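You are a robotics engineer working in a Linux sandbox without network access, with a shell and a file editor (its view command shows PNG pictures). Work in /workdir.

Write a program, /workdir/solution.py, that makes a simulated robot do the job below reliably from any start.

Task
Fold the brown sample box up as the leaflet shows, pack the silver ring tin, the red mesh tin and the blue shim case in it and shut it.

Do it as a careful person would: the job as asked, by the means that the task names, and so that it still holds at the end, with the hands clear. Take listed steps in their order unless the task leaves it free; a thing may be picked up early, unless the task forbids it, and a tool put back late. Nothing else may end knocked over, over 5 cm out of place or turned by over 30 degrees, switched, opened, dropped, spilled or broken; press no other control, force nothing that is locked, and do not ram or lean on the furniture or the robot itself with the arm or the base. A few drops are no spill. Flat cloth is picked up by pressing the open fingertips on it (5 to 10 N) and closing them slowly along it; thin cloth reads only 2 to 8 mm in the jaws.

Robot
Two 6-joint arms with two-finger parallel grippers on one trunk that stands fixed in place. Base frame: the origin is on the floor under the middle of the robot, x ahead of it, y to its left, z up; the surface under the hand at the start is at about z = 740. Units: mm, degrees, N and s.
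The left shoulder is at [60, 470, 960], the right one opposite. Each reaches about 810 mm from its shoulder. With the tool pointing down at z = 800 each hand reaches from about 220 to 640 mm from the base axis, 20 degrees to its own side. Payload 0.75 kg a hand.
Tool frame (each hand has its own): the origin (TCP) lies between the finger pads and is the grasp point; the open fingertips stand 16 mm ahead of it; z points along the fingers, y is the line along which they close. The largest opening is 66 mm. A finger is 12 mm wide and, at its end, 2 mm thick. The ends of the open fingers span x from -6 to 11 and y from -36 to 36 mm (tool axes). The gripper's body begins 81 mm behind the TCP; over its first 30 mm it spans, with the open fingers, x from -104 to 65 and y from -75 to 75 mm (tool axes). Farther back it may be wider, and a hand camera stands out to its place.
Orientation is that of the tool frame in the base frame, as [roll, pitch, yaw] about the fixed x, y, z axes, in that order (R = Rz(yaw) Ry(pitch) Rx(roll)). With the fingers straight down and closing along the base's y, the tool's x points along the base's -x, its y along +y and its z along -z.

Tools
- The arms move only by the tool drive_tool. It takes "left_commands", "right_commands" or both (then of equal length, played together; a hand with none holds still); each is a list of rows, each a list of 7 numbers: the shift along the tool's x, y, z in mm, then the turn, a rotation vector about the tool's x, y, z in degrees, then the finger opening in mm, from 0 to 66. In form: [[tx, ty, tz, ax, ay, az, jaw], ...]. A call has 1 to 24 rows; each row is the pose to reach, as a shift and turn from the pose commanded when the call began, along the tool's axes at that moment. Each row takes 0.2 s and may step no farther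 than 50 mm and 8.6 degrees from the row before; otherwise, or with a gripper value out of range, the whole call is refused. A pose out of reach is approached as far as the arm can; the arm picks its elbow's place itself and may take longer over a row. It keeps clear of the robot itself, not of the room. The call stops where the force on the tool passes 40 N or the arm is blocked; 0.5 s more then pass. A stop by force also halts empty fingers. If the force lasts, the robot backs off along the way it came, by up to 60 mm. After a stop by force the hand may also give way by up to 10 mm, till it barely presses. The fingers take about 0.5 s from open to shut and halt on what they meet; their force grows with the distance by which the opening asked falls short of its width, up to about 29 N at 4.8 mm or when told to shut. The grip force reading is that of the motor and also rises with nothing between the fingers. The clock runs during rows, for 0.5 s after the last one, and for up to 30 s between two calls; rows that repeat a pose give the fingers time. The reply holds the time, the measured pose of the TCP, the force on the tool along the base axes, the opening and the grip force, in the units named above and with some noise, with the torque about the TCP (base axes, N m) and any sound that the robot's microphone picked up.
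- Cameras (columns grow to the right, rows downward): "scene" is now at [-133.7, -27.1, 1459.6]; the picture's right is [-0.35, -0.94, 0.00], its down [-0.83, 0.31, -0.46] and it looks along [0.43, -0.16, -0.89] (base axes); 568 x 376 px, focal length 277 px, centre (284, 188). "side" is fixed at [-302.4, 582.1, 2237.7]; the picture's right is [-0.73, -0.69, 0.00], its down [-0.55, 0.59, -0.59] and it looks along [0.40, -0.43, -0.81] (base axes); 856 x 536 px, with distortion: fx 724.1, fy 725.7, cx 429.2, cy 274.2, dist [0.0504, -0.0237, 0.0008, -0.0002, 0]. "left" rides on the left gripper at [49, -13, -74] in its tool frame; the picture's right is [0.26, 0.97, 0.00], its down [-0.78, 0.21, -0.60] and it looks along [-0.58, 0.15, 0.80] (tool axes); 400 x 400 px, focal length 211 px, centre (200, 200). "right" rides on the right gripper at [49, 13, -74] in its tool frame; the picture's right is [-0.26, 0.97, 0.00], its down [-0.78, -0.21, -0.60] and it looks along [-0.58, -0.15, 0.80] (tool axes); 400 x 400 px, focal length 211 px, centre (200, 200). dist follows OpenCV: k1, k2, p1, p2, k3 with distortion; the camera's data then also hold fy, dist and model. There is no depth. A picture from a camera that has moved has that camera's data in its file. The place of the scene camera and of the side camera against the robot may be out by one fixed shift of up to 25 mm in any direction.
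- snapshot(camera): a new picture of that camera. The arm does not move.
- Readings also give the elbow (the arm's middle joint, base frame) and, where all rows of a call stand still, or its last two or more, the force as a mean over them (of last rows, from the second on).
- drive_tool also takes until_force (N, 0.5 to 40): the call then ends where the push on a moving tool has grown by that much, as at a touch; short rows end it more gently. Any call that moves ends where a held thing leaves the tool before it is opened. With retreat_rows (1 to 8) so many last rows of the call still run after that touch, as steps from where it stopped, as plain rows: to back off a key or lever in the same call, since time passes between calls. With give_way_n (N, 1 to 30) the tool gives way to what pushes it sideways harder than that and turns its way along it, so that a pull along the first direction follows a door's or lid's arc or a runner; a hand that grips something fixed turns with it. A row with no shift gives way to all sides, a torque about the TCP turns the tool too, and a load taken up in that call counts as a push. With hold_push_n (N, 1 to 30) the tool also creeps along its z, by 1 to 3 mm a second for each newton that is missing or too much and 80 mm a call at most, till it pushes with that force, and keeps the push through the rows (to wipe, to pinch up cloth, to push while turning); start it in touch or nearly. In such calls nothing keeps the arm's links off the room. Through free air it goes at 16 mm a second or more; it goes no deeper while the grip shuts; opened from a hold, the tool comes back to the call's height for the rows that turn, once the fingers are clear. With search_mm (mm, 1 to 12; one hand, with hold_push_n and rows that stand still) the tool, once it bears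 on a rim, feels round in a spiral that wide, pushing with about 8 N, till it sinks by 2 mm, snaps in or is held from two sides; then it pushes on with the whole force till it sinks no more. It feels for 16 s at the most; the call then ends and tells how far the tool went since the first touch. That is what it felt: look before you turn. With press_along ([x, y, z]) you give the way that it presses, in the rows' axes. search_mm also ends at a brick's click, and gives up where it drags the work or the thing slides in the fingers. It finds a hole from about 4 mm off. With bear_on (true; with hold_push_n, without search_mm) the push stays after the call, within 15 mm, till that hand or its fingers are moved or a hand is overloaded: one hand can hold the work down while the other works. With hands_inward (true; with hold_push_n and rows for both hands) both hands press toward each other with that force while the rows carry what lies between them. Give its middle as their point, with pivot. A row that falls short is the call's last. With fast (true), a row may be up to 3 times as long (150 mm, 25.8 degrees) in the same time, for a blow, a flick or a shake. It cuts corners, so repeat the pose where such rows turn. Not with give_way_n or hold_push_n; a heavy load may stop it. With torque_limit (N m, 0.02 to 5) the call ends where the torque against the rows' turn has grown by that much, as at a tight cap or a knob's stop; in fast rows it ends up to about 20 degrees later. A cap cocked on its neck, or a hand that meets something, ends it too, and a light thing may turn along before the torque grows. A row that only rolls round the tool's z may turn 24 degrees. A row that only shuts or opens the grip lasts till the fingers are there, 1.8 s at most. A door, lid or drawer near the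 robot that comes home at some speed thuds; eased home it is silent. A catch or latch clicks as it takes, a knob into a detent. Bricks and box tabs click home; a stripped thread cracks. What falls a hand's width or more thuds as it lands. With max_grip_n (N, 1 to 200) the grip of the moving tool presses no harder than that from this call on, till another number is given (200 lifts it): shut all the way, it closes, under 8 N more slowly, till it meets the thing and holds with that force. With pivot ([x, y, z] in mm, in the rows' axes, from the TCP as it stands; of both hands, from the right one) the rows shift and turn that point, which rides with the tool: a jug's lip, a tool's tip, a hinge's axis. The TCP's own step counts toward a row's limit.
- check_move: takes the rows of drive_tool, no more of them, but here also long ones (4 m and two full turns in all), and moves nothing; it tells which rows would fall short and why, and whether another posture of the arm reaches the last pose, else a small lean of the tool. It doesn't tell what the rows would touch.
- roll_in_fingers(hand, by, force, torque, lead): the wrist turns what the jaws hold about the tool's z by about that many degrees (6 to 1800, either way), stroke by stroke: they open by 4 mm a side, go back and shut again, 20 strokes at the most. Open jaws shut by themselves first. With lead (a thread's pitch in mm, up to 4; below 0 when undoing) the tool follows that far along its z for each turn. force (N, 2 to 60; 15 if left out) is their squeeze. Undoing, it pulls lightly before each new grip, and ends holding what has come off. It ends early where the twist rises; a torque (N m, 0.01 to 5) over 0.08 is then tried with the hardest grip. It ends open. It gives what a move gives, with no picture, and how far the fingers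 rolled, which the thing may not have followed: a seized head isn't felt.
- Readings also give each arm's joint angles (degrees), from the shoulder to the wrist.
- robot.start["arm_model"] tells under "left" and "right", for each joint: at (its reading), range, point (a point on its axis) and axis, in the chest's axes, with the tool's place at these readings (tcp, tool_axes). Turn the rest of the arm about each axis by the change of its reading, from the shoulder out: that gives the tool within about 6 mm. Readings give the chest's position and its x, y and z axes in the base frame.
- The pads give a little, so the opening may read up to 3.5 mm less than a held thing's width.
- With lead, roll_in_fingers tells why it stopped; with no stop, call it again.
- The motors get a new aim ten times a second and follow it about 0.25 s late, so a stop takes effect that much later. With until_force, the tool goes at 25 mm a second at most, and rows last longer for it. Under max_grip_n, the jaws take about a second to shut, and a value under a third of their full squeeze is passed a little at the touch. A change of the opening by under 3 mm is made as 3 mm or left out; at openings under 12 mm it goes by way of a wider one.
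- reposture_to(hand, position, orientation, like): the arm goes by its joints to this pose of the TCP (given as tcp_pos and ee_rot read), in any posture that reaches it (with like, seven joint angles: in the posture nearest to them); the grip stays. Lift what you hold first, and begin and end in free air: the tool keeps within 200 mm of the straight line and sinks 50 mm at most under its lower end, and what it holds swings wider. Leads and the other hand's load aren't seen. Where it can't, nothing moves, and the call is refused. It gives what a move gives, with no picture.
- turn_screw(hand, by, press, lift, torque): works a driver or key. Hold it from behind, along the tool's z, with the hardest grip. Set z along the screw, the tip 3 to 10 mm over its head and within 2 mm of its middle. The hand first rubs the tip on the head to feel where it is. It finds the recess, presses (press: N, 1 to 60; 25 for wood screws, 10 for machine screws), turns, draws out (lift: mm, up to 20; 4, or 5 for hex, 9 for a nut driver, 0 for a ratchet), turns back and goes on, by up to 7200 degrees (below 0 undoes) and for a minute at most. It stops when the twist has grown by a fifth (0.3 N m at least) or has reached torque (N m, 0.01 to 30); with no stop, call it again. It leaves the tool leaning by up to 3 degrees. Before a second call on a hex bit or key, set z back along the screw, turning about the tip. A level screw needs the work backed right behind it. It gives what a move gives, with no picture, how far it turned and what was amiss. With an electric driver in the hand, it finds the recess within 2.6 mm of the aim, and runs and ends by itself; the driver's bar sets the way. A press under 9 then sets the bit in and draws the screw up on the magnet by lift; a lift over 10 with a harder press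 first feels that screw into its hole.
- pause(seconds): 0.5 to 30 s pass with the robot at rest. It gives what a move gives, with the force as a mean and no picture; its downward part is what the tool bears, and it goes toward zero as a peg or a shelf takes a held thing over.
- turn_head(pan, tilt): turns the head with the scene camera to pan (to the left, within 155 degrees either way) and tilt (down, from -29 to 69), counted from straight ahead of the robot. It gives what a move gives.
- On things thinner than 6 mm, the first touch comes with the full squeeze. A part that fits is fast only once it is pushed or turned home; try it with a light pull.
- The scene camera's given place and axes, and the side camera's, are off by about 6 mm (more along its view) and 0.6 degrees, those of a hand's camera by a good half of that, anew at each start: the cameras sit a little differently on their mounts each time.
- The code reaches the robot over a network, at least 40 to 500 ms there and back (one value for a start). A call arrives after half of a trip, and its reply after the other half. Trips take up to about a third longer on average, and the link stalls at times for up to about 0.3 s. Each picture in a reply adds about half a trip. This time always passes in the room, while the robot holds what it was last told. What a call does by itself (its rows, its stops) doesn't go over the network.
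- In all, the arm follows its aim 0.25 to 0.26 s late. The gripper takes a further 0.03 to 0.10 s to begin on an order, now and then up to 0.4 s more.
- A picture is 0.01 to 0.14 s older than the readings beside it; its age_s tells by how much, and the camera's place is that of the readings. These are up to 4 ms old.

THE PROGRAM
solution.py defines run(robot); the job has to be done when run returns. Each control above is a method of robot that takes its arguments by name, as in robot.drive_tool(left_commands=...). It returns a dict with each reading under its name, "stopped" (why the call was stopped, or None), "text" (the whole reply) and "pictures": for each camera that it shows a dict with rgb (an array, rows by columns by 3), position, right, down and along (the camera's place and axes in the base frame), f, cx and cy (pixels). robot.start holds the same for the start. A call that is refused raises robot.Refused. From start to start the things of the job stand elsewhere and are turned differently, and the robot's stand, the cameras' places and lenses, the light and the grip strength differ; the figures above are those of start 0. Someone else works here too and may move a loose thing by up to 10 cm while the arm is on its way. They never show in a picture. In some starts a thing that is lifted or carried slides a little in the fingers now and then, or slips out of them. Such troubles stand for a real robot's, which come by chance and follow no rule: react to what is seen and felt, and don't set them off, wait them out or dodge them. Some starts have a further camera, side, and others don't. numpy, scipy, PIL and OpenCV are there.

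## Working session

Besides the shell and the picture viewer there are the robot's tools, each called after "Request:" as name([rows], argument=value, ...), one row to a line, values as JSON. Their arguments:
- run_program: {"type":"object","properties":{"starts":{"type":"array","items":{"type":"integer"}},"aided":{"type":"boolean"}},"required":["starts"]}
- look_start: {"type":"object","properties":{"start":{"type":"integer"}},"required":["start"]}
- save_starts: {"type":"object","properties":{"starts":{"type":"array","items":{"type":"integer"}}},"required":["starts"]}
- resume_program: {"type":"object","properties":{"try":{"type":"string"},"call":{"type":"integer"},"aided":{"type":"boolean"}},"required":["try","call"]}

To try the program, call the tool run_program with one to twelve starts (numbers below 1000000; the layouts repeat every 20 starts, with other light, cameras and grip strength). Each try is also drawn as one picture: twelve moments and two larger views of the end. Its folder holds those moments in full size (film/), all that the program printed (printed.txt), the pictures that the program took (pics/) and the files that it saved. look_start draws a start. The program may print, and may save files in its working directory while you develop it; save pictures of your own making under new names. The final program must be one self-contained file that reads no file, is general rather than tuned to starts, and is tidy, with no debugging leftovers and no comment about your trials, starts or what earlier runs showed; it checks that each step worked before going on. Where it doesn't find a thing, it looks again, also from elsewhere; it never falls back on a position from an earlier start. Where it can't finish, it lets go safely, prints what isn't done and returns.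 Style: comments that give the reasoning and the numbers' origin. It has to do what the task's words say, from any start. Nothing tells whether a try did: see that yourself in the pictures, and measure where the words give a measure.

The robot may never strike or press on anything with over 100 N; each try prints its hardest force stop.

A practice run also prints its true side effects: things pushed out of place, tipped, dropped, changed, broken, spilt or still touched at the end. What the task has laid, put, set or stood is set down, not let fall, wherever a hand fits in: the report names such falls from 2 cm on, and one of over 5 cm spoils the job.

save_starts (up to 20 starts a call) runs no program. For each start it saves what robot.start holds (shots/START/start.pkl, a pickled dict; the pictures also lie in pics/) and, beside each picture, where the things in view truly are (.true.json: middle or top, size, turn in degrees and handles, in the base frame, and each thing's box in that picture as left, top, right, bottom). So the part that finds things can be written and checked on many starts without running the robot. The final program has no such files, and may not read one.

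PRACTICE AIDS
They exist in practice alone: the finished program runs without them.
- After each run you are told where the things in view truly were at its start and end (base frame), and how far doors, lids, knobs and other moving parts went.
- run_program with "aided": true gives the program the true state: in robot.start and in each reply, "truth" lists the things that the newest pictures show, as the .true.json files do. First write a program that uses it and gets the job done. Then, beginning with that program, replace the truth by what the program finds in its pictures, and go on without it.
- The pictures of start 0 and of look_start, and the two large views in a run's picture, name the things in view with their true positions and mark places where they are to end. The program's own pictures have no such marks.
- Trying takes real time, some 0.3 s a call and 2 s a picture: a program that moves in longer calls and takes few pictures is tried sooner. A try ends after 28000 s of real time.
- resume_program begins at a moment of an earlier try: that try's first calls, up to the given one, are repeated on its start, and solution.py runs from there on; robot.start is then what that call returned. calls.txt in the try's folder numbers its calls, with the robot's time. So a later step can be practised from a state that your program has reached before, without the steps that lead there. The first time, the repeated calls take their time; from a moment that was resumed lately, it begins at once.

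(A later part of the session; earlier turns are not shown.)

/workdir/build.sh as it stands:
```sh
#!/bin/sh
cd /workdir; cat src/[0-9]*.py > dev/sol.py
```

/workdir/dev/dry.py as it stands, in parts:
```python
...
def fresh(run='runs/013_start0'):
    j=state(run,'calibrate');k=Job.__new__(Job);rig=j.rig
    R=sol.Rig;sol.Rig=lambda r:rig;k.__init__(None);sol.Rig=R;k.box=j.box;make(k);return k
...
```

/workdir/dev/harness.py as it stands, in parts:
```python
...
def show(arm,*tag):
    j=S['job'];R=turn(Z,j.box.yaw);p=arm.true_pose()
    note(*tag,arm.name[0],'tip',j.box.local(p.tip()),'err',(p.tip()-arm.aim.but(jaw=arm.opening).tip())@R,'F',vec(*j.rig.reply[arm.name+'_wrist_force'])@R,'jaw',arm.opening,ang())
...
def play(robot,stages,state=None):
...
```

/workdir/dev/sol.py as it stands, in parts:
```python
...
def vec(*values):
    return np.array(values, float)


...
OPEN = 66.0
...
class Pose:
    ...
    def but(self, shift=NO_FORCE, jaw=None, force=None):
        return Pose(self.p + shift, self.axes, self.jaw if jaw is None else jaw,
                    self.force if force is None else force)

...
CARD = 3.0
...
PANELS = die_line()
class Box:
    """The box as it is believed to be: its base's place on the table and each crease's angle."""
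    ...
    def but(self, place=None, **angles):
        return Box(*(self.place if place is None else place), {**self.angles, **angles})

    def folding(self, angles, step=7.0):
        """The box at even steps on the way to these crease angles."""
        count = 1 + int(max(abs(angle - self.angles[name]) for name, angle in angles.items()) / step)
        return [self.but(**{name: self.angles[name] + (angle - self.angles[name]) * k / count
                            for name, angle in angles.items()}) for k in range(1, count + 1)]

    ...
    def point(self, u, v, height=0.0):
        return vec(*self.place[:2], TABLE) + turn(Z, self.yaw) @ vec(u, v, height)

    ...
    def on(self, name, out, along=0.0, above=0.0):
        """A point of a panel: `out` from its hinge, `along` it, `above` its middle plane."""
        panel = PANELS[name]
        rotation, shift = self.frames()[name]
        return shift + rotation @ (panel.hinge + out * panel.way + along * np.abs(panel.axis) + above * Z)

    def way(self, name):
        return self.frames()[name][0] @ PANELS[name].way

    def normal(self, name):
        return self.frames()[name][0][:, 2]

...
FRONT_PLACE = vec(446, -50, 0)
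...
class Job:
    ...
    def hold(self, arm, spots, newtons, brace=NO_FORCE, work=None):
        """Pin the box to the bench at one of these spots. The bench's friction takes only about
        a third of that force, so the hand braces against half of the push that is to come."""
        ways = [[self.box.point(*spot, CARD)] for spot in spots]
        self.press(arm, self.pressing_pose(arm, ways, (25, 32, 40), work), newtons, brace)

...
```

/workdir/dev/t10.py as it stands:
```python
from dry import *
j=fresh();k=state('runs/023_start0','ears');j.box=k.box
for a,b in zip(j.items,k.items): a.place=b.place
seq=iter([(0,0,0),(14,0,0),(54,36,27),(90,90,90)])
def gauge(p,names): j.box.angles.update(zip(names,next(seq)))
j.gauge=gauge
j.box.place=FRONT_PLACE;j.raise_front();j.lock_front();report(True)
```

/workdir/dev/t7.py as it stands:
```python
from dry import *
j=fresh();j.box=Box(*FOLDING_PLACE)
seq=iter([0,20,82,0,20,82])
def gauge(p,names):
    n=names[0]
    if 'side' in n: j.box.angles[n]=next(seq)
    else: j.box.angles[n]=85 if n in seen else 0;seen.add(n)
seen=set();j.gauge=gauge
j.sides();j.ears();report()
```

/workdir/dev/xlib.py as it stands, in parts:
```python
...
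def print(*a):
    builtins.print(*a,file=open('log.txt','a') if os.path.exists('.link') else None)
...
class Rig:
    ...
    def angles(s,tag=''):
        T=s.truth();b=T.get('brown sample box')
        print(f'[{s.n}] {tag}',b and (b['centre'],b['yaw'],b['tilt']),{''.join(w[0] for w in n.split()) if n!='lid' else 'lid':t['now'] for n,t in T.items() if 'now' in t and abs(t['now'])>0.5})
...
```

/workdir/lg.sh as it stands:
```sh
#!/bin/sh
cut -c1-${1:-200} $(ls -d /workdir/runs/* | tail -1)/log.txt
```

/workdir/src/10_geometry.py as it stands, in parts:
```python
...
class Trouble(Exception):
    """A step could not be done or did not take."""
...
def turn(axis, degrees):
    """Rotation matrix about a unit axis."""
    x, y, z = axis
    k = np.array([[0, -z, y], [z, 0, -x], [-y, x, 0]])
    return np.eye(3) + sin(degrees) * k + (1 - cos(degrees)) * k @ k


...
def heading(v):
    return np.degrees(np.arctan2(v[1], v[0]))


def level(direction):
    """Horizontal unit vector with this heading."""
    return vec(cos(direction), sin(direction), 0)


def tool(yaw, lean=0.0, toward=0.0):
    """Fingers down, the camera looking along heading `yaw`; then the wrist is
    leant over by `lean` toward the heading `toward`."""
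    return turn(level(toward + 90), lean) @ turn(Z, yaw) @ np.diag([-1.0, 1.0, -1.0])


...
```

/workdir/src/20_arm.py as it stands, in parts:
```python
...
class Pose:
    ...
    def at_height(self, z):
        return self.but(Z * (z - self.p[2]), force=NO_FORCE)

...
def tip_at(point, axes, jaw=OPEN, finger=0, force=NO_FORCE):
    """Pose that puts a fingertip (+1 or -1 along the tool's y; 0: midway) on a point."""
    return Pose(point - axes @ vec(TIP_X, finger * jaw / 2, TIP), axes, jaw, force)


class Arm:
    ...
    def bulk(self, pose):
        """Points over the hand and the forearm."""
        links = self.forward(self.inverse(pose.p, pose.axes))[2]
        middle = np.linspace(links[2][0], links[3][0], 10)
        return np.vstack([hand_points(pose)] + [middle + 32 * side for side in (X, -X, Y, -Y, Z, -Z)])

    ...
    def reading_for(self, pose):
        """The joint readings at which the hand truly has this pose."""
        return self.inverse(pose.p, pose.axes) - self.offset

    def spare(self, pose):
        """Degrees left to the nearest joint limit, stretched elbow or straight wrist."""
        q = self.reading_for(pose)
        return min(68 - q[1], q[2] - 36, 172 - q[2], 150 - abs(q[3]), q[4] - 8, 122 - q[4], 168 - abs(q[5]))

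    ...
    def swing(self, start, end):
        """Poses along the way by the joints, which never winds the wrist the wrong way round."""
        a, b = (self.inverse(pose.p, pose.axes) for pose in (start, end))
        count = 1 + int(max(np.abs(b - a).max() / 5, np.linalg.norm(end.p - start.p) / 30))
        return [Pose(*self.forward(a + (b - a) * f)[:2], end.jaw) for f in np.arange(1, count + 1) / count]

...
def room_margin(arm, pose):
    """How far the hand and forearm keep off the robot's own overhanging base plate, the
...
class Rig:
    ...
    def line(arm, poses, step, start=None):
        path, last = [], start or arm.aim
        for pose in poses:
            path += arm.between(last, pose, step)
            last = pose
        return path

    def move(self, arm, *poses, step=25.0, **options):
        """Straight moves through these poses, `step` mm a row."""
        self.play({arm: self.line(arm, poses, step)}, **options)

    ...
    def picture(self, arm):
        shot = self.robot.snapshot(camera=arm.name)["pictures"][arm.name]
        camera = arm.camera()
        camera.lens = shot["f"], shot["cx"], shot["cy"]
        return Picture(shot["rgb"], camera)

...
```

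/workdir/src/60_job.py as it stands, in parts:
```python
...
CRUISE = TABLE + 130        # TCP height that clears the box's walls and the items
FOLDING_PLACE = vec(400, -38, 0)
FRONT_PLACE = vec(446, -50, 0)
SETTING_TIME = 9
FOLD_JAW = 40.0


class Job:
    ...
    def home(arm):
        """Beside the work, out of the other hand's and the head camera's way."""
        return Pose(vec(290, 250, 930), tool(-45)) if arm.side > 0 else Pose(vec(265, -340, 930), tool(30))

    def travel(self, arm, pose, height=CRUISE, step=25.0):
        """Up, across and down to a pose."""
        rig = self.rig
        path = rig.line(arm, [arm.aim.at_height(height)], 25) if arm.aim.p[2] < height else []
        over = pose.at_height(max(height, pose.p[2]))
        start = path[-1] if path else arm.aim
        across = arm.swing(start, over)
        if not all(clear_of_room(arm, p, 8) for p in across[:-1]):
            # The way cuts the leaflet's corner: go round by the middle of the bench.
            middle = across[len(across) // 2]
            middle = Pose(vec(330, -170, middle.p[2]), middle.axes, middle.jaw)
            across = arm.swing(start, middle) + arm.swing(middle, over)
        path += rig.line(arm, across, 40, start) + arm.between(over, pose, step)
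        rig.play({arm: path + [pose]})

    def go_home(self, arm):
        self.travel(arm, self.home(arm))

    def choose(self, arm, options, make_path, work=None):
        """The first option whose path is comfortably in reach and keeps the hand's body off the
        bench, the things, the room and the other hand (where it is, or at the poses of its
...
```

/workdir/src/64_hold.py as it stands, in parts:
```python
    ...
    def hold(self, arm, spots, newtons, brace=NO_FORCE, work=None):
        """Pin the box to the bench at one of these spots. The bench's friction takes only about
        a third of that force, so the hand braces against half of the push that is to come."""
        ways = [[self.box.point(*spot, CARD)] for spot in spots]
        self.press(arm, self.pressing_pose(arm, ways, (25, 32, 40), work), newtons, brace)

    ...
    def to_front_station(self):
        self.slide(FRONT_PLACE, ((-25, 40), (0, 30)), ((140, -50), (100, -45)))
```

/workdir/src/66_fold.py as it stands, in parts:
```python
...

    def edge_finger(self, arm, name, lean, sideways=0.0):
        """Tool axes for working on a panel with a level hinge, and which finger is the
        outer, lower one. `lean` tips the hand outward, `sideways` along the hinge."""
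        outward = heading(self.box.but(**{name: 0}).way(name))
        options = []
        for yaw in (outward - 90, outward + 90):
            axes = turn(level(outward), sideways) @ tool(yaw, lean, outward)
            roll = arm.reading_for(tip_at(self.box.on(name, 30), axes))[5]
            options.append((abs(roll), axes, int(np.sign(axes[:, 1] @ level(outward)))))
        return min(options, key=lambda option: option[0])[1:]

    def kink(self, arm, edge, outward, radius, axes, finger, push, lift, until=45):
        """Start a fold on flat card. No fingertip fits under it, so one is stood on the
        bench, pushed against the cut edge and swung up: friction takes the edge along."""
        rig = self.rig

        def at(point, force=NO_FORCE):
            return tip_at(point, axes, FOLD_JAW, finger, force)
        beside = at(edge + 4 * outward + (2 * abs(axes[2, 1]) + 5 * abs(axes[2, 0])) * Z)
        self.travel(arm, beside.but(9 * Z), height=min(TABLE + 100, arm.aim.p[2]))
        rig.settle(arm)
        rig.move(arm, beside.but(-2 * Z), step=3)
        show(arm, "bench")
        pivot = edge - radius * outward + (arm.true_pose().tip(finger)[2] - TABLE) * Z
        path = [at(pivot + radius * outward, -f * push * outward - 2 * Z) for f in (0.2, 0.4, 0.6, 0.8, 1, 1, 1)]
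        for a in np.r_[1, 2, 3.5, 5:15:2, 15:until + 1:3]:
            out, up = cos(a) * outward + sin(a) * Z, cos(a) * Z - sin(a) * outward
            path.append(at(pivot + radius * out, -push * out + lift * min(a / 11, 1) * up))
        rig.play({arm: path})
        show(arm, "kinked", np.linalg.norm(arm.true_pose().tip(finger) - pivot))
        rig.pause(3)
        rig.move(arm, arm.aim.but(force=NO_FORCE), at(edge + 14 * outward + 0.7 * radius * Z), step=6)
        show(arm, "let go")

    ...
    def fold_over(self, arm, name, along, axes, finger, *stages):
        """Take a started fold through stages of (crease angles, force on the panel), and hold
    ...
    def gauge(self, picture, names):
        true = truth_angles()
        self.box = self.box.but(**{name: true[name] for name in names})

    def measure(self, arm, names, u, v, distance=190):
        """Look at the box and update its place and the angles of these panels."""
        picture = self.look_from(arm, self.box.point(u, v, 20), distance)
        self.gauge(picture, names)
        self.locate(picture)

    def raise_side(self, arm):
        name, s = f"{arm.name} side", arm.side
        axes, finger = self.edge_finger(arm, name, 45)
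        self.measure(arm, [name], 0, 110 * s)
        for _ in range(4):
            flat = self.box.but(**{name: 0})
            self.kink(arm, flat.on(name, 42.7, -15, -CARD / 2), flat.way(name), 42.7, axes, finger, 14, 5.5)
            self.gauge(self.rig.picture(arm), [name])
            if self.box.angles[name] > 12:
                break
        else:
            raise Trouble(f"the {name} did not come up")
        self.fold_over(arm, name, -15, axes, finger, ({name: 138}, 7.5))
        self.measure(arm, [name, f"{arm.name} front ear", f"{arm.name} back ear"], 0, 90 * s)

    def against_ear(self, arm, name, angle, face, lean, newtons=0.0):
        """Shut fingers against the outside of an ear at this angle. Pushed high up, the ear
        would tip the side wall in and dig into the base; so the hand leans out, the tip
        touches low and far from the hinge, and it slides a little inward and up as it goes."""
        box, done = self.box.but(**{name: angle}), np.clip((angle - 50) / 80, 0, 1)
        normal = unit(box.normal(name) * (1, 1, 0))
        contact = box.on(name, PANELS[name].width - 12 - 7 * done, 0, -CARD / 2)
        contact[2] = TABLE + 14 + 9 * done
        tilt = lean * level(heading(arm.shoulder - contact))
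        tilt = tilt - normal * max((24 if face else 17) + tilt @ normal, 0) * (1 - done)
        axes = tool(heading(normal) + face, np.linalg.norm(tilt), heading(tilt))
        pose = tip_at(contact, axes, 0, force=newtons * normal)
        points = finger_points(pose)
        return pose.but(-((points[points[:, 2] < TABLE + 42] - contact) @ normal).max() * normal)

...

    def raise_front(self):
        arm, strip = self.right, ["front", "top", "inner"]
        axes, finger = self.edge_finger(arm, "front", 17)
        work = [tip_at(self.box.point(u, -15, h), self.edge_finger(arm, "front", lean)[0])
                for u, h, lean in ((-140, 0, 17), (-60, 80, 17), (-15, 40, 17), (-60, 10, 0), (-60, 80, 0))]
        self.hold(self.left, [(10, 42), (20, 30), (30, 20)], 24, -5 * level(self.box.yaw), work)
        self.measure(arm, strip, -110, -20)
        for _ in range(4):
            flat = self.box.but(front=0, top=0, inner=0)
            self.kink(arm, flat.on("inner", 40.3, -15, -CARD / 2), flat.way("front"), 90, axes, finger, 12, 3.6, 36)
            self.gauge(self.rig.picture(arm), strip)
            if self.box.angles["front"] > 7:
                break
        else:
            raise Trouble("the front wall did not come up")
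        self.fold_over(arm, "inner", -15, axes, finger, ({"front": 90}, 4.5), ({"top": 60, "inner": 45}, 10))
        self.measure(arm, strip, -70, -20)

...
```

```bash
cd /workdir && cat >> dev/dry.py <<'E'
def verbose(fn=None):
    def dbg(o,m,path,f):
        if not path or (fn and sys._getframe(2).f_code.co_name!=fn): return
        arm=sys._getframe(1).f_locals['arm'];q=np.array([arm.reading_for(p) for p in path])
        if m>0: print('   ',str(o).replace('np.float64','').replace('array',''),round(m),np.min([f(p) for p in path[::-3]+path[:1]],0).round(),q.min(0)[1:].round(),q.max(0)[1:].round())
    sol.debug=dbg
E
sed -i 's/^j.box.place=FRONT/verbose("pressing_pose");j.box.place=FRONT/' dev/t10.py; python3 dev/t10.py 2>&1 | head -70
```

```text
    ([([456.,  -8., 743.])], 25, 0, -90) 41 [ 48.  13. -19. 150.] [ 47.  69.   2.  34. -90.] [ 53.  69.   2.  40. -90.]
    ([([456.,  -8., 743.])], 25, 0, -135) 41 [ 43.   5. -19. 150.] [ 47.  68.   2.  34. -45.] [ 53.  69.   2.  41. -45.]
    ([([456.,  -8., 743.])], 25, 0, 180) 40 [ 44.   5. -18. 150.] [47. 68.  2. 34. -1.] [54. 68.  2. 41. -1.]
    ([([456.,  -8., 743.])], 25, 0, 135) 41 [ 43.  13. -19. 150.] [47. 68.  2. 34. 44.] [53. 69.  2. 41. 44.]
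    ([([456.,  -8., 743.])], 25, 0, 90) 41 [ 48.  14. -19. 143.] [47. 69.  2. 34. 89.] [53. 69.  2. 40. 89.]
    ([([456.,  -8., 743.])], 25, 25, -90) 35 [ 48.  16. -19. 160.] [ 49.  64. -17.  40. -52.] [ 55.  65. -14.  47. -49.]
    ([([456.,  -8., 743.])], 25, 25, -135) 34 [ 43.  13. -18. 160.] [ 50.  64. -16.  41.  -7.] [ 56.  64. -14.  47.  -4.]
    ([([456.,  -8., 743.])], 25, 25, 180) 35 [ 44.  13. -18. 158.] [ 49.  64. -16.  41.  37.] [ 55.  64. -14.  47.  40.]
    ([([456.,  -8., 743.])], 25, 25, 135) 36 [ 43.  16. -18. 156.] [ 49.  65. -16.  40.  82.] [ 55.  65. -14.  46.  85.]
    ([([456.,  -8., 743.])], 25, 25, 90) 37 [ 48.  20. -19. 155.] [ 49.  66. -16.  40. 128.] [ 55.  66. -14.  46. 131.]
    ([([456.,  -8., 743.])], 25, 50, -90) 15 [ 48.  20. -18. 153.] [ 56.  51. -23.  56. -24.] [ 62.  51. -22.  62. -21.]
    ([([456.,  -8., 743.])], 25, 50, -135) 15 [ 43.  17. -19. 154.] [ 56.  50. -23.  57.  20.] [ 62.  51. -21.  62.  23.]
    ([([456.,  -8., 743.])], 25, 50, 180) 16 [ 44.  14. -19. 156.] [ 56.  51. -23.  56.  65.] [ 62.  52. -21.  62.  68.]
    ([([456.,  -8., 743.])], 25, 50, 135) 18 [ 43.  14. -18. 158.] [ 55.  53. -23.  55. 111.] [ 61.  53. -22.  61. 114.]
    ([([456.,  -8., 743.])], 25, 50, 90) 20 [ 48.  18. -19. 160.] [ 55.  54. -23.  55. 156.] [ 60.  54. -22.  61. 159.]
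    ([([456.,  -8., 743.])], 32, 0, -135) 37 [ 31.  -2. -19. 143.] [ 44.  77.   2.  21. -45.] [ 51.  77.   2.  28. -45.]
    ([([456.,  -8., 743.])], 32, 0, 180) 38 [ 32.  -3. -19. 142.] [44. 77.  2. 22. -1.] [51. 77.  2. 28. -1.]
    ([([456.,  -8., 743.])], 32, 0, 135) 37 [ 31.   5. -19. 140.] [44. 77.  2. 21. 44.] [51. 77.  3. 28. 44.]
    ([([456.,  -8., 743.])], 32, 0, 90) 36 [ 35.   6. -19. 134.] [44. 78.  3. 21. 89.] [51. 78.  3. 28. 89.]
    ([([456.,  -8., 743.])], 32, 25, 180) 42 [ 32.   9. -19. 156.] [ 46.  72. -29.  31.  47.] [ 53.  72. -24.  37.  53.]
    ([([456.,  -8., 743.])], 32, 50, 180) 22 [ 32.  11. -19. 160.] [ 54.  58. -33.  51.  74.] [ 60.  58. -31.  56.  78.]
    ([([466., -20., 743.])], 25, 0, -90) 32 [ 48.  10. -20. 144.] [ 50.  63.   2.  37. -90.] [ 56.  63.   2.  43. -90.]
    ([([466., -20., 743.])], 25, 0, -135) 31 [ 43.   4. -19. 144.] [ 51.  62.   2.  37. -45.] [ 57.  62.   2.  44. -45.]
    ([([466., -20., 743.])], 25, 0, 180) 31 [ 44.   3. -19. 144.] [51. 61.  2. 38. -1.] [57. 62.  2. 44. -1.]
    ([([466., -20., 743.])], 25, 0, 135) 31 [ 43.   9. -18. 144.] [51. 62.  2. 37. 44.] [57. 62.  2. 44. 44.]
    ([([466., -20., 743.])], 25, 0, 90) 32 [ 48.  10. -19. 144.] [50. 63.  2. 37. 89.] [56. 63.  2. 43. 89.]
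    ([([466., -20., 743.])], 25, 25, -90) 24 [ 48.  15. -18. 152.] [ 53.  57. -15.  44. -53.] [ 59.  58. -14.  50. -51.]
    ([([466., -20., 743.])], 25, 25, -135) 24 [ 43.   9. -18. 151.] [ 53.  57. -15.  44.  -9.] [ 59.  57. -13.  50.  -6.]
    ([([466., -20., 743.])], 25, 25, 180) 24 [ 44.   8. -19. 152.] [ 53.  57. -15.  44.  36.] [ 59.  57. -13.  50.  38.]
    ([([466., -20., 743.])], 25, 25, 135) 25 [ 43.  12. -18. 153.] [ 53.  58. -15.  43.  81.] [ 59.  58. -13.  50.  83.]
    ([([466., -20., 743.])], 25, 25, 90) 27 [ 48.  18. -19. 154.] [ 52.  59. -15.  43. 126.] [ 58.  59. -13.  49. 129.]
    ([([466., -20., 743.])], 25, 50, -90) 1 [ 48.  20. -18. 144.] [ 61.  41. -22.  61. -27.] [ 67.  42. -21.  67. -24.]
    ([([466., -20., 743.])], 25, 50, -135) 1 [ 43.  13. -17. 144.] [ 61.  40. -22.  61.  18.] [ 67.  41. -20.  67.  21.]
    ([([466., -20., 743.])], 25, 50, 180) 2 [ 44.  10. -19. 146.] [ 61.  42. -22.  60.  63.] [ 66.  42. -21.  66.  66.]
    ([([466., -20., 743.])], 25, 50, 135) 5 [ 43.   9. -18. 145.] [ 60.  43. -22.  60. 108.] [ 65.  44. -21.  65. 111.]
    ([([466., -20., 743.])], 25, 50, 90) 7 [ 48.  16. -18. 145.] [ 59.  45. -22.  59. 154.] [ 65.  46. -21.  65. 157.]
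    ([([466., -20., 743.])], 32, 0, -90) 41 [ 35.   1. -19. 141.] [ 47.  72.   2.  24. -90.] [ 53.  72.   2.  30. -90.]
    ([([466., -20., 743.])], 32, 0, -135) 41 [ 31.  -5. -18. 142.] [ 47.  71.   2.  24. -45.] [ 53.  71.   2.  31. -45.]
    ([([466., -20., 743.])], 32, 0, 180) 40 [ 32.  -5. -19. 142.] [47. 71.  2. 25. -1.] [54. 71.  2. 31. -1.]
    ([([466., -20., 743.])], 32, 0, 135) 41 [ 31.  -0. -19. 142.] [47. 71.  2. 24. 44.] [53. 71.  3. 31. 44.]
    ([([466., -20., 743.])], 32, 0, 90) 41 [ 35.  -2. -19. 141.] [47. 72.  3. 24. 89.] [53. 72.  3. 30. 89.]
    ([([466., -20., 743.])], 32, 25, -90) 33 [ 35.  10. -17. 154.] [ 50.  66. -27.  34. -44.] [ 56.  67. -23.  40. -39.]
    ([([466., -20., 743.])], 32, 25, -135) 33 [ 31.   1. -18. 155.] [ 50.  66. -26.  34.   0.] [ 56.  66. -22.  40.   5.]
    ([([466., -20., 743.])], 32, 25, 180) 33 [ 32.   2. -18. 155.] [ 50.  66. -26.  34.  45.] [ 56.  66. -22.  40.  50.]
    ([([466., -20., 743.])], 32, 25, 135) 34 [ 31.   6. -19. 156.] [ 49.  67. -26.  34.  90.] [ 56.  67. -22.  39.  95.]
    ([([466., -20., 743.])], 32, 25, 90) 35 [ 35.  11. -20. 156.] [ 49.  68. -27.  33. 135.] [ 55.  68. -23.  39. 140.]
    ([([466., -20., 743.])], 32, 50, -90) 8 [ 35.  12. -17. 153.] [ 58.  49. -32.  55. -19.] [ 64.  49. -29.  60. -15.]
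    ([([466., -20., 743.])], 32, 50, -135) 8 [ 31.   6. -16. 152.] [ 58.  49. -31.  55.  26.] [ 64.  49. -29.  60.  30.]
    ([([466., -20., 743.])], 32, 50, 180) 10 [ 32.   3. -19. 150.] [ 58.  50. -32.  55.  71.] [ 64.  50. -29.  60.  75.]
    ([([466., -20., 743.])], 32, 50, 135) 12 [ 31.   4. -18. 149.] [ 57.  51. -32.  54. 116.] [ 63.  52. -30.  59. 120.]
    ([([466., -20., 743.])], 32, 50, 90) 3 [ 35.  10. -18. 149.] [ 57.  52. -32.  53. 162.] [ 63.  53. -30.  58. 166.]
    ([([466., -20., 743.])], 40, 0, -135) 3 [ 17.  -6. -18. 134.] [ 44.  80.   1.  10. -45.] [ 52.  80.   2.  17. -44.]
    ([([466., -20., 743.])], 40, 0, 180) 4 [ 19.  -5. -19. 134.] [44. 79.  2. 10. -1.] [52. 80.  2. 17. -1.]
    ([([466., -20., 743.])], 40, 0, 135) 3 [ 17.  -6. -19. 134.] [44. 80.  3. 10. 43.] [52. 80.  3. 17. 44.]
    ([([466., -20., 743.])], 40, 25, 180) 39 [ 19.  -1. -18. 150.] [ 47.  74. -47.  26.  62.] [ 54.  75. -39.  31.  71.]
    ([([466., -20., 743.])], 40, 50, 180) 13 [ 19.  -1. -17. 156.] [ 56.  56. -44.  51.  82.] [ 63.  57. -41.  55.  87.]
    ([([476., -30., 743.])], 25, 0, -90) 23 [ 48.   8. -19. 148.] [ 54.  56.   2.  40. -90.] [ 59.  57.   2.  47. -90.]
    ([([476., -30., 743.])], 25, 0, -135) 21 [ 43.  11. -18. 148.] [ 54.  55.   2.  41. -45.] [ 60.  55.   2.  47. -45.]
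    ([([476., -30., 743.])], 25, 0, 180) 21 [ 44.   6. -19. 147.] [54. 54.  2. 41. -1.] [60. 55.  2. 48. -1.]
    ([([476., -30., 743.])], 25, 0, 135) 21 [ 43.   5. -20. 145.] [54. 55.  2. 41. 44.] [60. 55.  2. 47. 44.]
    ([([476., -30., 743.])], 25, 0, 90) 23 [ 48.   5. -19. 144.] [54. 56.  2. 40. 89.] [59. 57.  2. 47. 89.]
    ([([476., -30., 743.])], 25, 25, -90) 14 [ 48.  15. -18. 152.] [ 57.  50. -14.  47. -55.] [ 62.  50. -13.  53. -52.]
    ([([476., -30., 743.])], 25, 25, -135) 13 [ 43.   5. -18. 151.] [ 57.  49. -14.  48. -10.] [ 63.  50. -13.  54.  -8.]
    ([([476., -30., 743.])], 25, 25, 180) 13 [ 44.   5. -19. 150.] [ 57.  49. -14.  48.  35.] [ 63.  50. -12.  54.  37.]
    ([([476., -30., 743.])], 25, 25, 135) 15 [ 43.   9. -19. 149.] [ 56.  50. -14.  47.  80.] [ 62.  51. -12.  53.  82.]
    ([([476., -30., 743.])], 25, 25, 90) 17 [ 48.  14. -19. 148.] [ 56.  52. -14.  46. 125.] [ 61.  52. -13.  52. 127.]
    ([([476., -30., 743.])], 32, 0, -90) 33 [ 35.  -4. -19. 140.] [ 49.  67.   2.  27. -90.] [ 56.  67.   2.  33. -90.]
    ([([476., -30., 743.])], 32, 0, -135) 33 [ 31.   5. -19. 140.] [ 50.  66.   2.  27. -45.] [ 56.  66.   2.  34. -45.]
    ([([476., -30., 743.])], 32, 0, 180) 32 [ 32.  -6. -18. 140.] [50. 65.  2. 28. -1.] [56. 66.  2. 34. -1.]
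    ([([476., -30., 743.])], 32, 0, 135) 33 [ 31.  -5. -19. 140.] [50. 66.  2. 27. 44.] [56. 66.  2. 34. 44.]
```

```bash
cd /workdir && python3 - <<'E'
s=open('src/66_fold.py').read()
a=s.index('    def raise_front')
s=s[:a]+'''    def roll_hand(self, lean):
        """The right hand across the front wall, tipped to its own side to make room for the left."""
        return self.edge_finger(self.right, "front", lean, ROLL_TIP)

    def raise_front(self):
        arm, strip = self.right, ["front", "top", "inner"]
        work = [tip_at(self.box.point(u, ROLL_AT, h), self.roll_hand(lean)[0])
                for u, h, lean in ((-140, 0, 17), (-60, 80, 17), (-15, 40, 17), (-60, 10, 0), (-60, 80, 0))]
        self.hold(self.left, [(15, 55), (15, 45), (25, 45)], 24, -5 * level(self.box.yaw), work)
        self.measure(arm, strip, -110, -40)
        for _ in range(4):
            flat = self.box.but(front=0, top=0, inner=0)
            self.kink(arm, flat.on("inner", 40.3, -15, -CARD / 2), flat.way("front"), 90,
                      *self.edge_finger(arm, "front", 17), 12, 3.6, 33)
            self.gauge(self.rig.picture(arm), strip)
            if self.box.angles["front"] > 7:
                break
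        else:
            raise Trouble("the front wall did not come up")
        self.fold_over(arm, "inner", ROLL_AT, *self.roll_hand(15), ({"front": 90}, 4.5), ({"top": 60, "inner": 45}, 10))
        self.measure(arm, strip, -70, -50)

    def over_roll(self, box, lean, gap, force):
        """The inner finger's tip on the inner wall, the outer finger `gap` off the front wall."""
        axes, finger = self.roll_hand(lean)
        contact = box.on("inner", 30, ROLL_AT, -CARD / 2)
        jaw = (box.on("front", 40, ROLL_AT, -CARD / 2) - contact) @ axes[:, 1] * finger + gap
        return tip_at(contact, axes, np.clip(jaw, 14, OPEN), -finger, force)

    def lock_front(self):
        rig, arm, box = self.rig, self.right, self.box
        level_roll = {"front": 90, "top": 55, "inner": 35}
        path = [self.over_roll(between, 14, 8, min(2 * k, 10) * between.normal("inner"))
                for k, between in enumerate([box] + box.folding(level_roll))]
        path += [self.over_roll(between, max(14 - 2 * k, 0), max(8 - 4 * k, -1), 10 * between.normal("inner")[2] * Z)
                 for k, between in enumerate(box.but(**level_roll).folding({"top": 90, "inner": 90}, 6), 1)]
        self.travel(arm, path[0].but(-15 * box.normal("inner")), step=10)
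        for k in range(0, len(path), 2):
            rig.move(arm, *path[k:k + 2], step=6, max_grip_n=200)
            show(arm, "roll", k, path[k].jaw)
        rig.move(arm, *[path[-1].but(jaw=0)] * 4)
        show(arm, "pinched", rig.reply["right_grip_force"])
        rig.move(arm, *[path[-1].but(jaw=24)] * 3, path[-1].but(60 * Z, jaw=24), step=10)
        self.measure(arm, ["front", "top", "inner"], -70, -50)
'''
open('src/66_fold.py','w').write(s)
s=open('src/60_job.py').read()
s=s.replace("FOLD_JAW = 40.0\n","FOLD_JAW = 40.0\nROLL_AT, ROLL_TIP = -48.0, 15.0\n")
open('src/60_job.py','w').write(s)
E
./build.sh; sed -i 's/^verbose("pressing_pose");//' dev/t10.py; echo 'print(j.roll_hand(0)[0], j.left.aim.axes)' >> dev/t10.py; python3 dev/t10.py 2>&1 | tail -30
```

```text
choose pressing_pose 0 None
Traceback (most recent call last):
  File "/workdir/dev/t10.py", line 7, in <module>
    j.box.place=FRONT_PLACE;j.raise_front();j.lock_front();report(True)
                            ~~~~~~~~~~~~~^^
  File "/workdir/dev/sol.py", line 1360, in raise_front
    self.hold(self.left, [(15, 55), (15, 45), (25, 45)], 24, -5 * level(self.box.yaw), work)
    ~~~~~~~~~^^^^^^^^^^^^^^^^^^^^^^^^^^^^^^^^^^^^^^^^^^^^^^^^^^^^^^^^^^^^^^^^^^^^^^^^^^^^^^^
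  File "/workdir/dev/sol.py", line 1154, in hold
    self.press(arm, self.pressing_pose(arm, ways, (25, 32, 40), work), newtons, brace)
                    ~~~~~~~~~~~~~~~~~~^^^^^^^^^^^^^^^^^^^^^^^^^^^^^^^
  File "/workdir/dev/sol.py", line 1139, in pressing_pose
    return self.choose(arm, product(ways, leans, (0, 25, 50), (-90, -135, 180, 135, 90)), along, work)[1][0]
           ~~~~~~~~~~~^^^^^^^^^^^^^^^^^^^^^^^^^^^^^^^^^^^^^^^^^^^^^^^^^^^^^^^^^^^^^^^^^^^^^^^^^^^^^^^^
  File "/workdir/dev/sol.py", line 882, in choose
    raise Trouble(f"the {arm.name} hand has no room to work")
sol.Trouble: the left hand has no room to work
```

```bash
cd /workdir && sed -i 's/"front", lean, ROLL_TIP/"front", lean, -ROLL_TIP/' src/66_fold.py; ./build.sh; python3 dev/t10.py 2>&1 | tail -30
```

```text
choose pressing_pose 0 None
Traceback (most recent call last):
  File "/workdir/dev/t10.py", line 7, in <module>
    j.box.place=FRONT_PLACE;j.raise_front();j.lock_front();report(True)
                            ~~~~~~~~~~~~~^^
  File "/workdir/dev/sol.py", line 1360, in raise_front
    self.hold(self.left, [(15, 55), (15, 45), (25, 45)], 24, -5 * level(self.box.yaw), work)
    ~~~~~~~~~^^^^^^^^^^^^^^^^^^^^^^^^^^^^^^^^^^^^^^^^^^^^^^^^^^^^^^^^^^^^^^^^^^^^^^^^^^^^^^^
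  File "/workdir/dev/sol.py", line 1154, in hold
    self.press(arm, self.pressing_pose(arm, ways, (25, 32, 40), work), newtons, brace)
                    ~~~~~~~~~~~~~~~~~~^^^^^^^^^^^^^^^^^^^^^^^^^^^^^^^
  File "/workdir/dev/sol.py", line 1139, in pressing_pose
    return self.choose(arm, product(ways, leans, (0, 25, 50), (-90, -135, 180, 135, 90)), along, work)[1][0]
           ~~~~~~~~~~~^^^^^^^^^^^^^^^^^^^^^^^^^^^^^^^^^^^^^^^^^^^^^^^^^^^^^^^^^^^^^^^^^^^^^^^^^^^^^^^^
  File "/workdir/dev/sol.py", line 882, in choose
    raise Trouble(f"the {arm.name} hand has no room to work")
sol.Trouble: the left hand has no room to work
```

```bash
cd /workdir && sed 's/^j.box.place=FRONT/verbose("pressing_pose");j.box.place=FRONT/' dev/t10.py > dev/t10v.py; python3 dev/t10v.py 2>&1 | grep "^    (" | cut -c5-90 | awk 'NR<=200' | sort -t'[' -k4 | awk '{print}' | python3 -c "
import sys,re
L=[(float(re.findall(r'\[([^\[\]]*)\]',l)[1].split()[2]),l.strip()) for l in sys.stdin]
print(len(L))
for v,l in sorted(L)[::-1][:12]: print(l)"; python3 - <<'E'
import sys;sys.path.insert(0,'/workdir/dev')
from dry import *
j=fresh();j.box=Box(*FRONT_PLACE);print(j.roll_hand(15))
E
```

```text
44
([([471.,  -5., 743.])], 25, 50, -90) 9 [ 48.  20.  -0. 151.] [ 58.  46. -22.  58. -25
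([([471.,  -5., 743.])], 32, 50, 180) 16 [ 32.  12.  -4. 153.] [ 55.  54. -33.  53.  7
([([471.,  -5., 743.])], 32, 25, 180) 38 [ 32.  10.  -6. 159.] [ 48.  69. -27.  33.  4
([([471.,  -5., 743.])], 25, 50, 180) 10 [ 44.  17.  -7. 148.] [ 58.  47. -22.  58.  6
([([461.,  -5., 743.])], 32, 25, 180) 41 [ 32.  10.  -7. 158.] [ 47.  72. -29.  32.  4
([([461.,   5., 743.])], 25, 25, 180) 39 [ 44.  19.  -8. 161.] [ 48.  67. -17.  39.  3
([([461.,  -5., 743.])], 25, 50, -90) 14 [ 48.  21.  -9. 152.] [ 57.  50. -23.  57. -2
([([471.,  -5., 743.])], 25, 50, -135) 9 [ 43.  19. -10. 150.] [ 58.  46. -22.  59.  1
([([471.,  -5., 743.])], 25, 25, -90) 30 [ 48.  20. -10. 158.] [ 51.  61. -16.  42. -5
([([471.,  -5., 743.])], 25, 50, 90) 14 [ 48.  20. -11. 152.] [ 57.  50. -23.  57. 155
([([471.,  -5., 743.])], 25, 25, 90) 32 [ 48.  21. -11. 160.] [ 50.  63. -16.  41. 127
([([461.,  -5., 743.])], 32, 50, 180) 21 [ 32.  12. -12. 159.] [ 54.  58. -33.  51.  7
(array([[-0. , -1. ,  0.3],
       [-1. ,  0.1,  0.2],
       [-0.3, -0.2, -0.9]]), 1)
```

```bash
cd /workdir && python3 - <<'E'
s=open('src/66_fold.py').read()
a=s.index('    def edge_finger');b=s.index('    def kink')
s=s[:a]+'''    def across_hinge(self, name, finger, lean, sideways=0.0):
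        """Tool axes for work on a panel with a level hinge, `finger` being the outer, lower
        one. `lean` tips the hand outward, `sideways` along the hinge. Gives axes and finger."""
        outward = self.box.yaw + heading(PANELS[name].way)
        return turn(level(outward), sideways) @ tool(outward - 90 * finger, lean, outward), finger

'''+s[b:]
s=s.replace("self.edge_finger(arm, name, 45)","self.across_hinge(name, s, 45)")
s=s.replace('self.edge_finger(self.right, "front", lean, -ROLL_TIP)','self.across_hinge("front", -1, lean, -ROLL_TIP)')
s=s.replace('self.edge_finger(arm, "front", 17)','self.across_hinge("front", -1, 17)')
s=s.replace("max((24 if face else 17) + tilt @ normal, 0)","max(20 + tilt @ normal, 0)")
open('src/66_fold.py','w').write(s)
E
./build.sh; python3 dev/t10.py 2>&1 | tail -30;  python3 dev/t7.py
```

```text
spare, hand-hand, body-things, body-table, room
hold>press>travel l                                                    [ 13. 252.  34.  70.  30.]
hold>press l                                                           [ 12. 283.  25.  60.  30.]
measure>look_from>travel r                                             [ 17.  35. 103. 161.  30.]
kink>travel r                                                          [-6. 40. 87. 86. 10.]
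kink r                                                                 [-7. 60. 76. 75. 10.]
fold_over:inner>travel r                                               [-5. 91. 80. 73. 10.]
fold_over:inner r                                                      [-2. 34. 75. 73. 10.]
travel r                                                               [ 15.  36.  91. 131.  30.]
 r                                                                     [16. 36. 25. 80. 30.]
[[ 0.   1.   0. ]
 [ 1.  -0.   0.3]
 [ 0.3 -0.  -1. ]] [[-1.  -0.2  0.1]
 [-0.3  0.9 -0.4]
 [ 0.  -0.4 -0.9]]
spare, hand-hand, body-things, body-table, room
raise_side:right side>kink>travel r                                    [ 34.  57. 901.  40.   0.]
raise_side:right side>kink r                                           [ 32.  99. 890.  29.   0.]
raise_side:right side>fold_over:right side>travel r                    [ 33. 122.  83.  37.   0.]
raise_side:right side>fold_over:right side r                           [31. 55. 59. 37.  0.]
```

```bash
cd /workdir && sed -i 's/FRONT_PLACE = vec(446, -50, 0)/FRONT_PLACE = vec(443, -42, 16)/' src/60_job.py && ./build.sh; sed -i '$d' dev/t10.py; sed -i 's/^j.box.place=FRONT_PLACE;/j.find_box=lambda a:None;j.to_front_station();/' dev/t10.py; python3 dev/t10.py 2>&1 | tail -30; python3 -c "
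import pickle;d=pickle.load(open('shots/0/start.pkl','rb'));print([j['range'] for j in d['arm_model']['right']['joints']] if 'joints' in d['arm_model']['right'] else d['arm_model']['right'])" | cut -c1-600
cat > solution.py <<'E'
import sys; sys.path.insert(0,'/workdir/dev')
from harness import *
def run(robot): play(robot,['to_front_station','raise_front','lock_front'],'/workdir/runs/023_start0/state_ears.pkl')
E
```

```text
choose pressing_pose 7.926362699666768 ([array([518.9, -86. , 743. ]), array([530.5, -76.8, 743. ]), array([541.4, -67.3, 743. ]), array([551.5, -57.7, 743. ])], 35, 50, 180)
spare, hand-hand, body-things, body-table, room
slide>go_home>travel l                                                 [ 28.  76.  95. 132.  30.]
slide>go_home>travel r                                                 [ 40. 425. 245. 260.  30.]
slide>press>travel l                                                   [ 20. 195.  31.  65.  30.]
slide>press l                                                          [ 19. 226.  21.  55.  30.]
slide>press>travel r                                                   [14. 79. 29. 49. 20.]
slide>press r                                                          [13. 76. 22. 39. 30.]
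slide l                                                                [19. 70. 19. 55. 30.]
slide r                                                                [ 4. 70. 21. 39. 20.]
slide>lift_off l                                                       [19. 70. 19. 55. 30.]
slide>lift_off r                                                       [ 4. 70. 25. 39. 30.]
hold>press>travel l                                                    [13. 11. 37. 65. 30.]
hold>press l                                                           [12. 34. 29. 55. 30.]
measure>look_from>travel r                                             [ 11.  15.  80. 116.  30.]
kink>travel r                                                          [12. 55. 87. 86. 10.]
kink r                                                                 [10. 76. 76. 75. 10.]
fold_over:inner>travel r                                               [  7. 104.  80.  73.  20.]
fold_over:inner r                                                      [ 8. 53. 75. 73. 30.]
travel r                                                               [ 22.  52.  91. 131.  30.]
 r                                                                     [22. 50. 25. 80. 30.]
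{'at': [29.16, 1.79, 0.0, 92.91, 0.01, 86.5, 29.01], 'range': [[-175.0, 175.0], [-104.0, 70.0], [0.0, 0.0], [2.0, 178.0], [-175.0, 175.0], [-105.0, 126.0], [-175.0, 175.0]], 'point': [[60.0, -470.0, -48.0], [60.0, -470.0, 0.0], [60.0, -470.0, 0.0], [120.2, -436.4, 298.0], [294.2, -339.3, 281.6], [381.3, -290.8, 273.4], [379.3, -291.8, 168.7]], 'axis': [[0.0, 0.0, 1.0], [-0.4872, 0.8733, 0.0], [0.0, 0.0, 0.0], [-0.4872, 0.8733, 0.0], [0.8703, 0.4856, -0.082], [-0.4872, 0.8733, 0.0001], [-0.0184, -0.0102, -0.9998]], 'slides': [False, False, False, False, False, False, False], 'tcp': [377.7, -292
```

```bash
cd /workdir && python3 - <<'E'
s=open('src/60_job.py').read()
a=s.index('    def travel');b=s.index('    def go_home')
s=s[:a]+'''    def travel(self, arm, pose, height=CRUISE, step=25.0):
        """Up, across and down to a pose. If the way across cuts the leaflet's corner or
        comes near the other hand, its middle is pushed aside."""
        rig, other = self.rig, self.other(arm)
        path = rig.line(arm, [arm.aim.at_height(height)], 25) if arm.aim.p[2] < height else []
        start, over = path[-1] if path else arm.aim, pose.at_height(max(height, pose.p[2]))
        busy = cKDTree(other.bulk(other.aim))

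        def margin(poses):
            return min(min(room_margin(arm, p), busy.query(arm.bulk(p), distance_upper_bound=60)[0].min() - 20,
                           10 + arm.spare(p)) for p in poses)
        ways = [arm.swing(start, over)]
        enough, middle = min(margin([start, over]) - 2, 8), ways[0][len(ways[0]) // 2]
        for aside in (-60 * X, 50 * Y * arm.side, vec(330, -170, middle.p[2]) - middle.p, vec(-60, 90 * arm.side, 30)):
            if margin(ways[-1]) < enough:
                ways.append(arm.swing(start, middle.but(aside)) + arm.swing(middle.but(aside), over))
        across = max(ways, key=margin) if len(ways) > 1 else ways[0]
        rig.play({arm: path + rig.line(arm, across, 40, start) + arm.between(over, pose, step) + [pose]})

'''+s[b:]
s=s.replace('''        self.travel(arm, self.home(arm))

    def choose''','''        if np.linalg.norm(arm.aim.p - self.home(arm).p) > 1:
            self.travel(arm, self.home(arm))

    def choose''')
open('src/60_job.py','w').write(s)
s=open('src/64_hold.py').read()
s=s.replace('''        ways = [[self.box.point(*spot, CARD)] for spot in spots]
''','''        self.go_home(self.other(arm))
        ways = [[self.box.point(*spot, CARD)] for spot in spots]
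''')
s=s.replace("((140, -50), (100, -45))","((100, -45), (30, -45))")
open('src/64_hold.py','w').write(s)
E
./build.sh; python3 dev/t10.py 2>&1 | tail -30
```

```text
choose pressing_pose 11.829349930632656 ([array([390.8,  -5.8, 743. ]), array([396.3,  -7.1, 743. ]), array([402. ,  -8.7, 743. ]), array([407.9, -10.4, 743. ])], 25, 0, -135)
spare, hand-hand, body-things, body-table, room
slide>press>travel l                                                   [ 20. 227.  31.  65.  30.]
slide>press l                                                          [ 19. 258.  22.  55.  30.]
slide>press>travel r                                                   [24. 31. 37. 70. 30.]
slide>press r                                                          [23. 39. 29. 60. 30.]
slide l                                                                [19. 30. 17. 55. 30.]
slide r                                                                [20. 30. 26. 60. 30.]
slide>lift_off l                                                       [19. 30. 17. 55. 30.]
slide>lift_off r                                                       [20. 30. 26. 60. 30.]
slide>go_home>travel l                                                 [ 28.  37.  92. 132.  30.]
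hold>go_home>travel r                                                  [ 28. 239.  96. 137.  30.]
hold>press>travel l                                                    [ 13. 266.  37.  65.  30.]
hold>press l                                                           [ 12. 298.  29.  55.  30.]
measure>look_from>travel r                                             [ 29.  45. 103. 161.  30.]
kink>travel r                                                          [12. 55. 87. 86. 10.]
kink r                                                                 [10. 76. 76. 75. 10.]
fold_over:inner>travel r                                               [  7. 104.  80.  73.  20.]
fold_over:inner r                                                      [ 8. 53. 75. 73. 30.]
travel r                                                               [ 22.  52.  91. 131.  30.]
 r                                                                     [22. 50. 25. 80. 30.]
```

Request:
resume_program(try="runs/023_start0", call=217, aided=true)

```text
start 0: the program ran to its end; ended at 795 s after 43 calls; force stops 0; side effects: none; picture: runs/024_start0/film.png
truly, at the start (base frame, mm): brown sample box middle [336.0, -141.0, 741.0], turned -76.0 degrees; silver ring tin middle [269.0, 116.0, 749.0], turned -93.0 degrees; brown sample box inside top [338.0, -141.0, 743.0], turned -76.0 degrees; red mesh tin middle [301.0, -361.0, 749.0], turned -104.0 degrees; blue shim case middle [430.0, 79.0, 749.0], turned -66.0 degrees; brown sample box left back ear middle [398.0, -10.0, 741.0], turned to 0.0 degrees (shut 90.0, open 0.0); brown sample box left side middle [310.0, -31.0, 741.0], turned to 0.0 degrees (shut 90.0, open 0.0); brown sample box left lid wing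 middle [486.0, 1.0, 741.0], turned to 0.0 degrees (shut 90.0, open 0.0); brown sample box left front ear middle [220.0, -53.0, 741.0], turned to -0.0 degrees (shut 90.0, open 0.0); brown sample box back wall middle [425.0, -120.0, 741.0], turned to -0.0 degrees (shut 90.0, open 0.0); brown sample box right side middle [363.0, -251.0, 741.0], turned to 0.0 degrees (shut 90.0, open 0.0); brown sample box right back ear middle [450.0, -230.0, 741.0], turned to 0.0 degrees (shut 90.0, open 0.0); brown sample box lid middle [508.0, -100.0, 741.0], turned to -0.0 degrees (shut 90.0, open 0.0); brown sample box right front ear middle [272.0, -273.0, 741.0], turned to -0.0 degrees (shut 90.0, open 0.0); brown sample box front wall middle [248.0, -162.0, 741.0], turned to -0.0 degrees (shut 90.0, open 0.0); brown sample box wall top middle [224.0, -168.0, 741.0], turned to -0.0 degrees (shut 90.0, open 0.0)
truly, at the end (base frame, mm): brown sample box middle [439.0, -45.0, 742.0], turned -79.0 degrees; silver ring tin middle [255.0, 152.0, 749.0], turned -48.0 degrees; brown sample box inside top [441.0, -45.0, 743.0], turned -79.0 degrees; red mesh tin middle [301.0, -361.0, 749.0], turned -104.0 degrees; blue shim case middle [345.0, 144.0, 749.0], turned -91.0 degrees; brown sample box right back ear middle [520.0, -105.0, 768.0], turned to 84.2 degrees (shut 90.0, open 0.0); brown sample box right front ear middle [385.0, -127.0, 769.0], turned to 83.2 degrees (shut 90.0, open 0.0); brown sample box right side middle [457.0, -140.0, 762.0], turned to 75.6 degrees (shut 90.0, open 0.0); brown sample box left front ear middle [361.0, 13.0, 770.0], turned to 88.2 degrees (shut 90.0, open 0.0); brown sample box left back ear middle [493.0, 40.0, 769.0], turned to 84.2 degrees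 (shut 90.0, open 0.0); brown sample box left side middle [422.0, 51.0, 762.0], turned to 74.0 degrees (shut 90.0, open 0.0); brown sample box back wall middle [529.0, -28.0, 742.0], turned to -0.0 degrees (shut 90.0, open 0.0); brown sample box front wall middle [350.0, -61.0, 742.0], turned to 0.0 degrees (shut 90.0, open 0.0); brown sample box wall top middle [326.0, -66.0, 742.0], turned to 0.1 degrees (shut 90.0, open 0.0); brown sample box inner wall middle [302.0, -70.0, 742.0], turned to -0.0 degrees (shut 90.0, open 0.0); brown sample box lid middle [613.0, -13.0, 741.0], turned to 0.0 degrees (shut 90.0, open 0.0)
truly, parts that move: brown sample box left back ear turns from 90 (shut) to 0 (open) degrees: 0 at the start, -8.6 to 142 on the way, 84.2 at the end; brown sample box left side turns from 90 (shut) to 0 (open) degrees: 0 at the start, 0 to 85.2 on the way, 74 at the end; brown sample box left lid wing turns from 90 (shut) to 0 (open) degrees: 0 at the start, 0 to 0 on the way, 0 at the end; brown sample box left front ear turns from 90 (shut) to 0 (open) degrees: -0 at the start, -8.7 to 148.8 on the way, 88.2 at the end; brown sample box back wall turns from 90 (shut) to 0 (open) degrees: -0 at the start, -0.4 to -0 on the way, -0 at the end; brown sample box right side turns from 90 (shut) to 0 (open) degrees: 0 at the start, 0 to 84.9 on the way, 75.6 at the end; brown sample box right back ear turns from 90 (shut) to 0 (open) degrees: 0 at the start, -7.5 to 142.7 on the way, 84.2 at the end; brown sample box lid turns from 90 (shut) to 0 (open) degrees: -0 at the start, -0 to -0 on the way, 0 at the end
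```

```bash
cd /workdir && ./lg.sh | sed 's/ l[bf]e=[0-9?]*//g; s/ r[bf]e=[0-9?]*//g'
```

```text
[217] choose pressing_pose 11.83 ([array([390.8,  -5.8, 743. ]), array([396.3,  -7.1, 743. ]), array([402. ,  -8.7, 743. ]), array([407.9, -10.4, 743. ])], 25, 0, -135)
[222] slid l tip [-5.7 37.   4.7] err [2.4 2.3 0.9] F [-7.8  9.4  7.9] jaw 0.0 T[440, -45, 741] 9 t0 ls=74 rs=76
[222] slid r tip [ 66.1 -37.3   3.4] err [ 0.4 -2.6 -0.5] F [-10.1  -6.6   5.9] jaw 0.0 T[440, -45, 741] 9 t0 ls=74 rs=76
[226] locate [ 1.9 -1.4 -6.5] [444.9 -43.4   9.5] 1.0 134 T[441, -45, 742] 9 t0 ls=74 rs=76
[232] slid l tip [-27.7  41.8   4.9] err [3.3 3.3 1. ] F [ 4.5 -1.5  3.5] jaw 0.0 T[441, -44, 741] 10 t0 ls=74 rs=76
[232] slid r tip [ 31.9 -41.2   3.3] err [-1.4 -1.5 -0.6] F [-9.  -6.2  6.9] jaw 0.0 T[441, -44, 741] 10 t0 ls=74 rs=76
[236] locate [ 2.1 -1.2 -5.8] [445.1 -43.2  10.2] 0.97 134 T[441, -44, 742] 10 t0 ls=74 rs=76
[243] slid l tip [-30.5  41.2   3.4] err [ 0.2  2.4 -0.4] F [ 7.7 -5.7  0.2] jaw 0.0 T[441, -45, 741] 10 t0 ls=74 rs=76
[243] slid r tip [ 31.1 -40.6   3.4] err [-1.4 -0.4 -0.5] F [-10.   -7.4   6.8] jaw 0.0 T[441, -45, 741] 10 t0 ls=74 rs=76
[248] locate [ 1.3 -1.3 -5.3] [444.3 -43.3  10.7] 0.99 138 T[441, -45, 742] 10 t0 ls=74 rs=76
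[255] slid l tip [-27.   41.7   3.3] err [ 2.6  2.6 -0.6] F [10.  -8.1  1. ] jaw 0.0 T[441, -45, 741] 10 t0 ls=74 rs=76
[255] slid r tip [ 31.9 -41.1   3.3] err [-1.1 -0.6 -0.6] F [-10.5  -6.    6.2] jaw 0.0 T[441, -45, 741] 10 t0 ls=74 rs=76
[260] locate [-0.  -1.8 -5.1] [443.  -43.8  10.9] 1.0 139 T[439, -45, 742] 11 t0 ls=74 rs=76
[260] Traceback (most recent call last):
  File "/workdir/dev/harness.py", line 55, in play
    else: eval('j.'+st+('' if '(' in st else '()'),{**vars(sol),'j':j});save(''.join(c for c in st if c.isalnum() or c=='_'))
          ~~~~^^^^^^^^^^^^^^^^^^^^^^^^^^^^^^^^^^^^^^^^^^^^^^^^^^^^^^^^^
  File "<string>", line 1, in <module>
  File "/workdir/dev/sol.py", line 1214, in to_front_station
    self.slide(FRONT_PLACE, ((-25, 40), (0, 30)), ((100, -45), (30, -45)))
    ~~~~~~~~~~^^^^^^^^^^^^^^^^^^^^^^^^^^^^^^^^^^^^^^^^^^^^^^^^^^^^^^^^^^^^
  File "/workdir/dev/sol.py", line 1206, in slide
    raise Trouble("the box could not be slid into reach")
sol.Trouble: the box could not be slid into reach

[260] T[439, -45, 742] 11 t0 ls=74 rs=76
```

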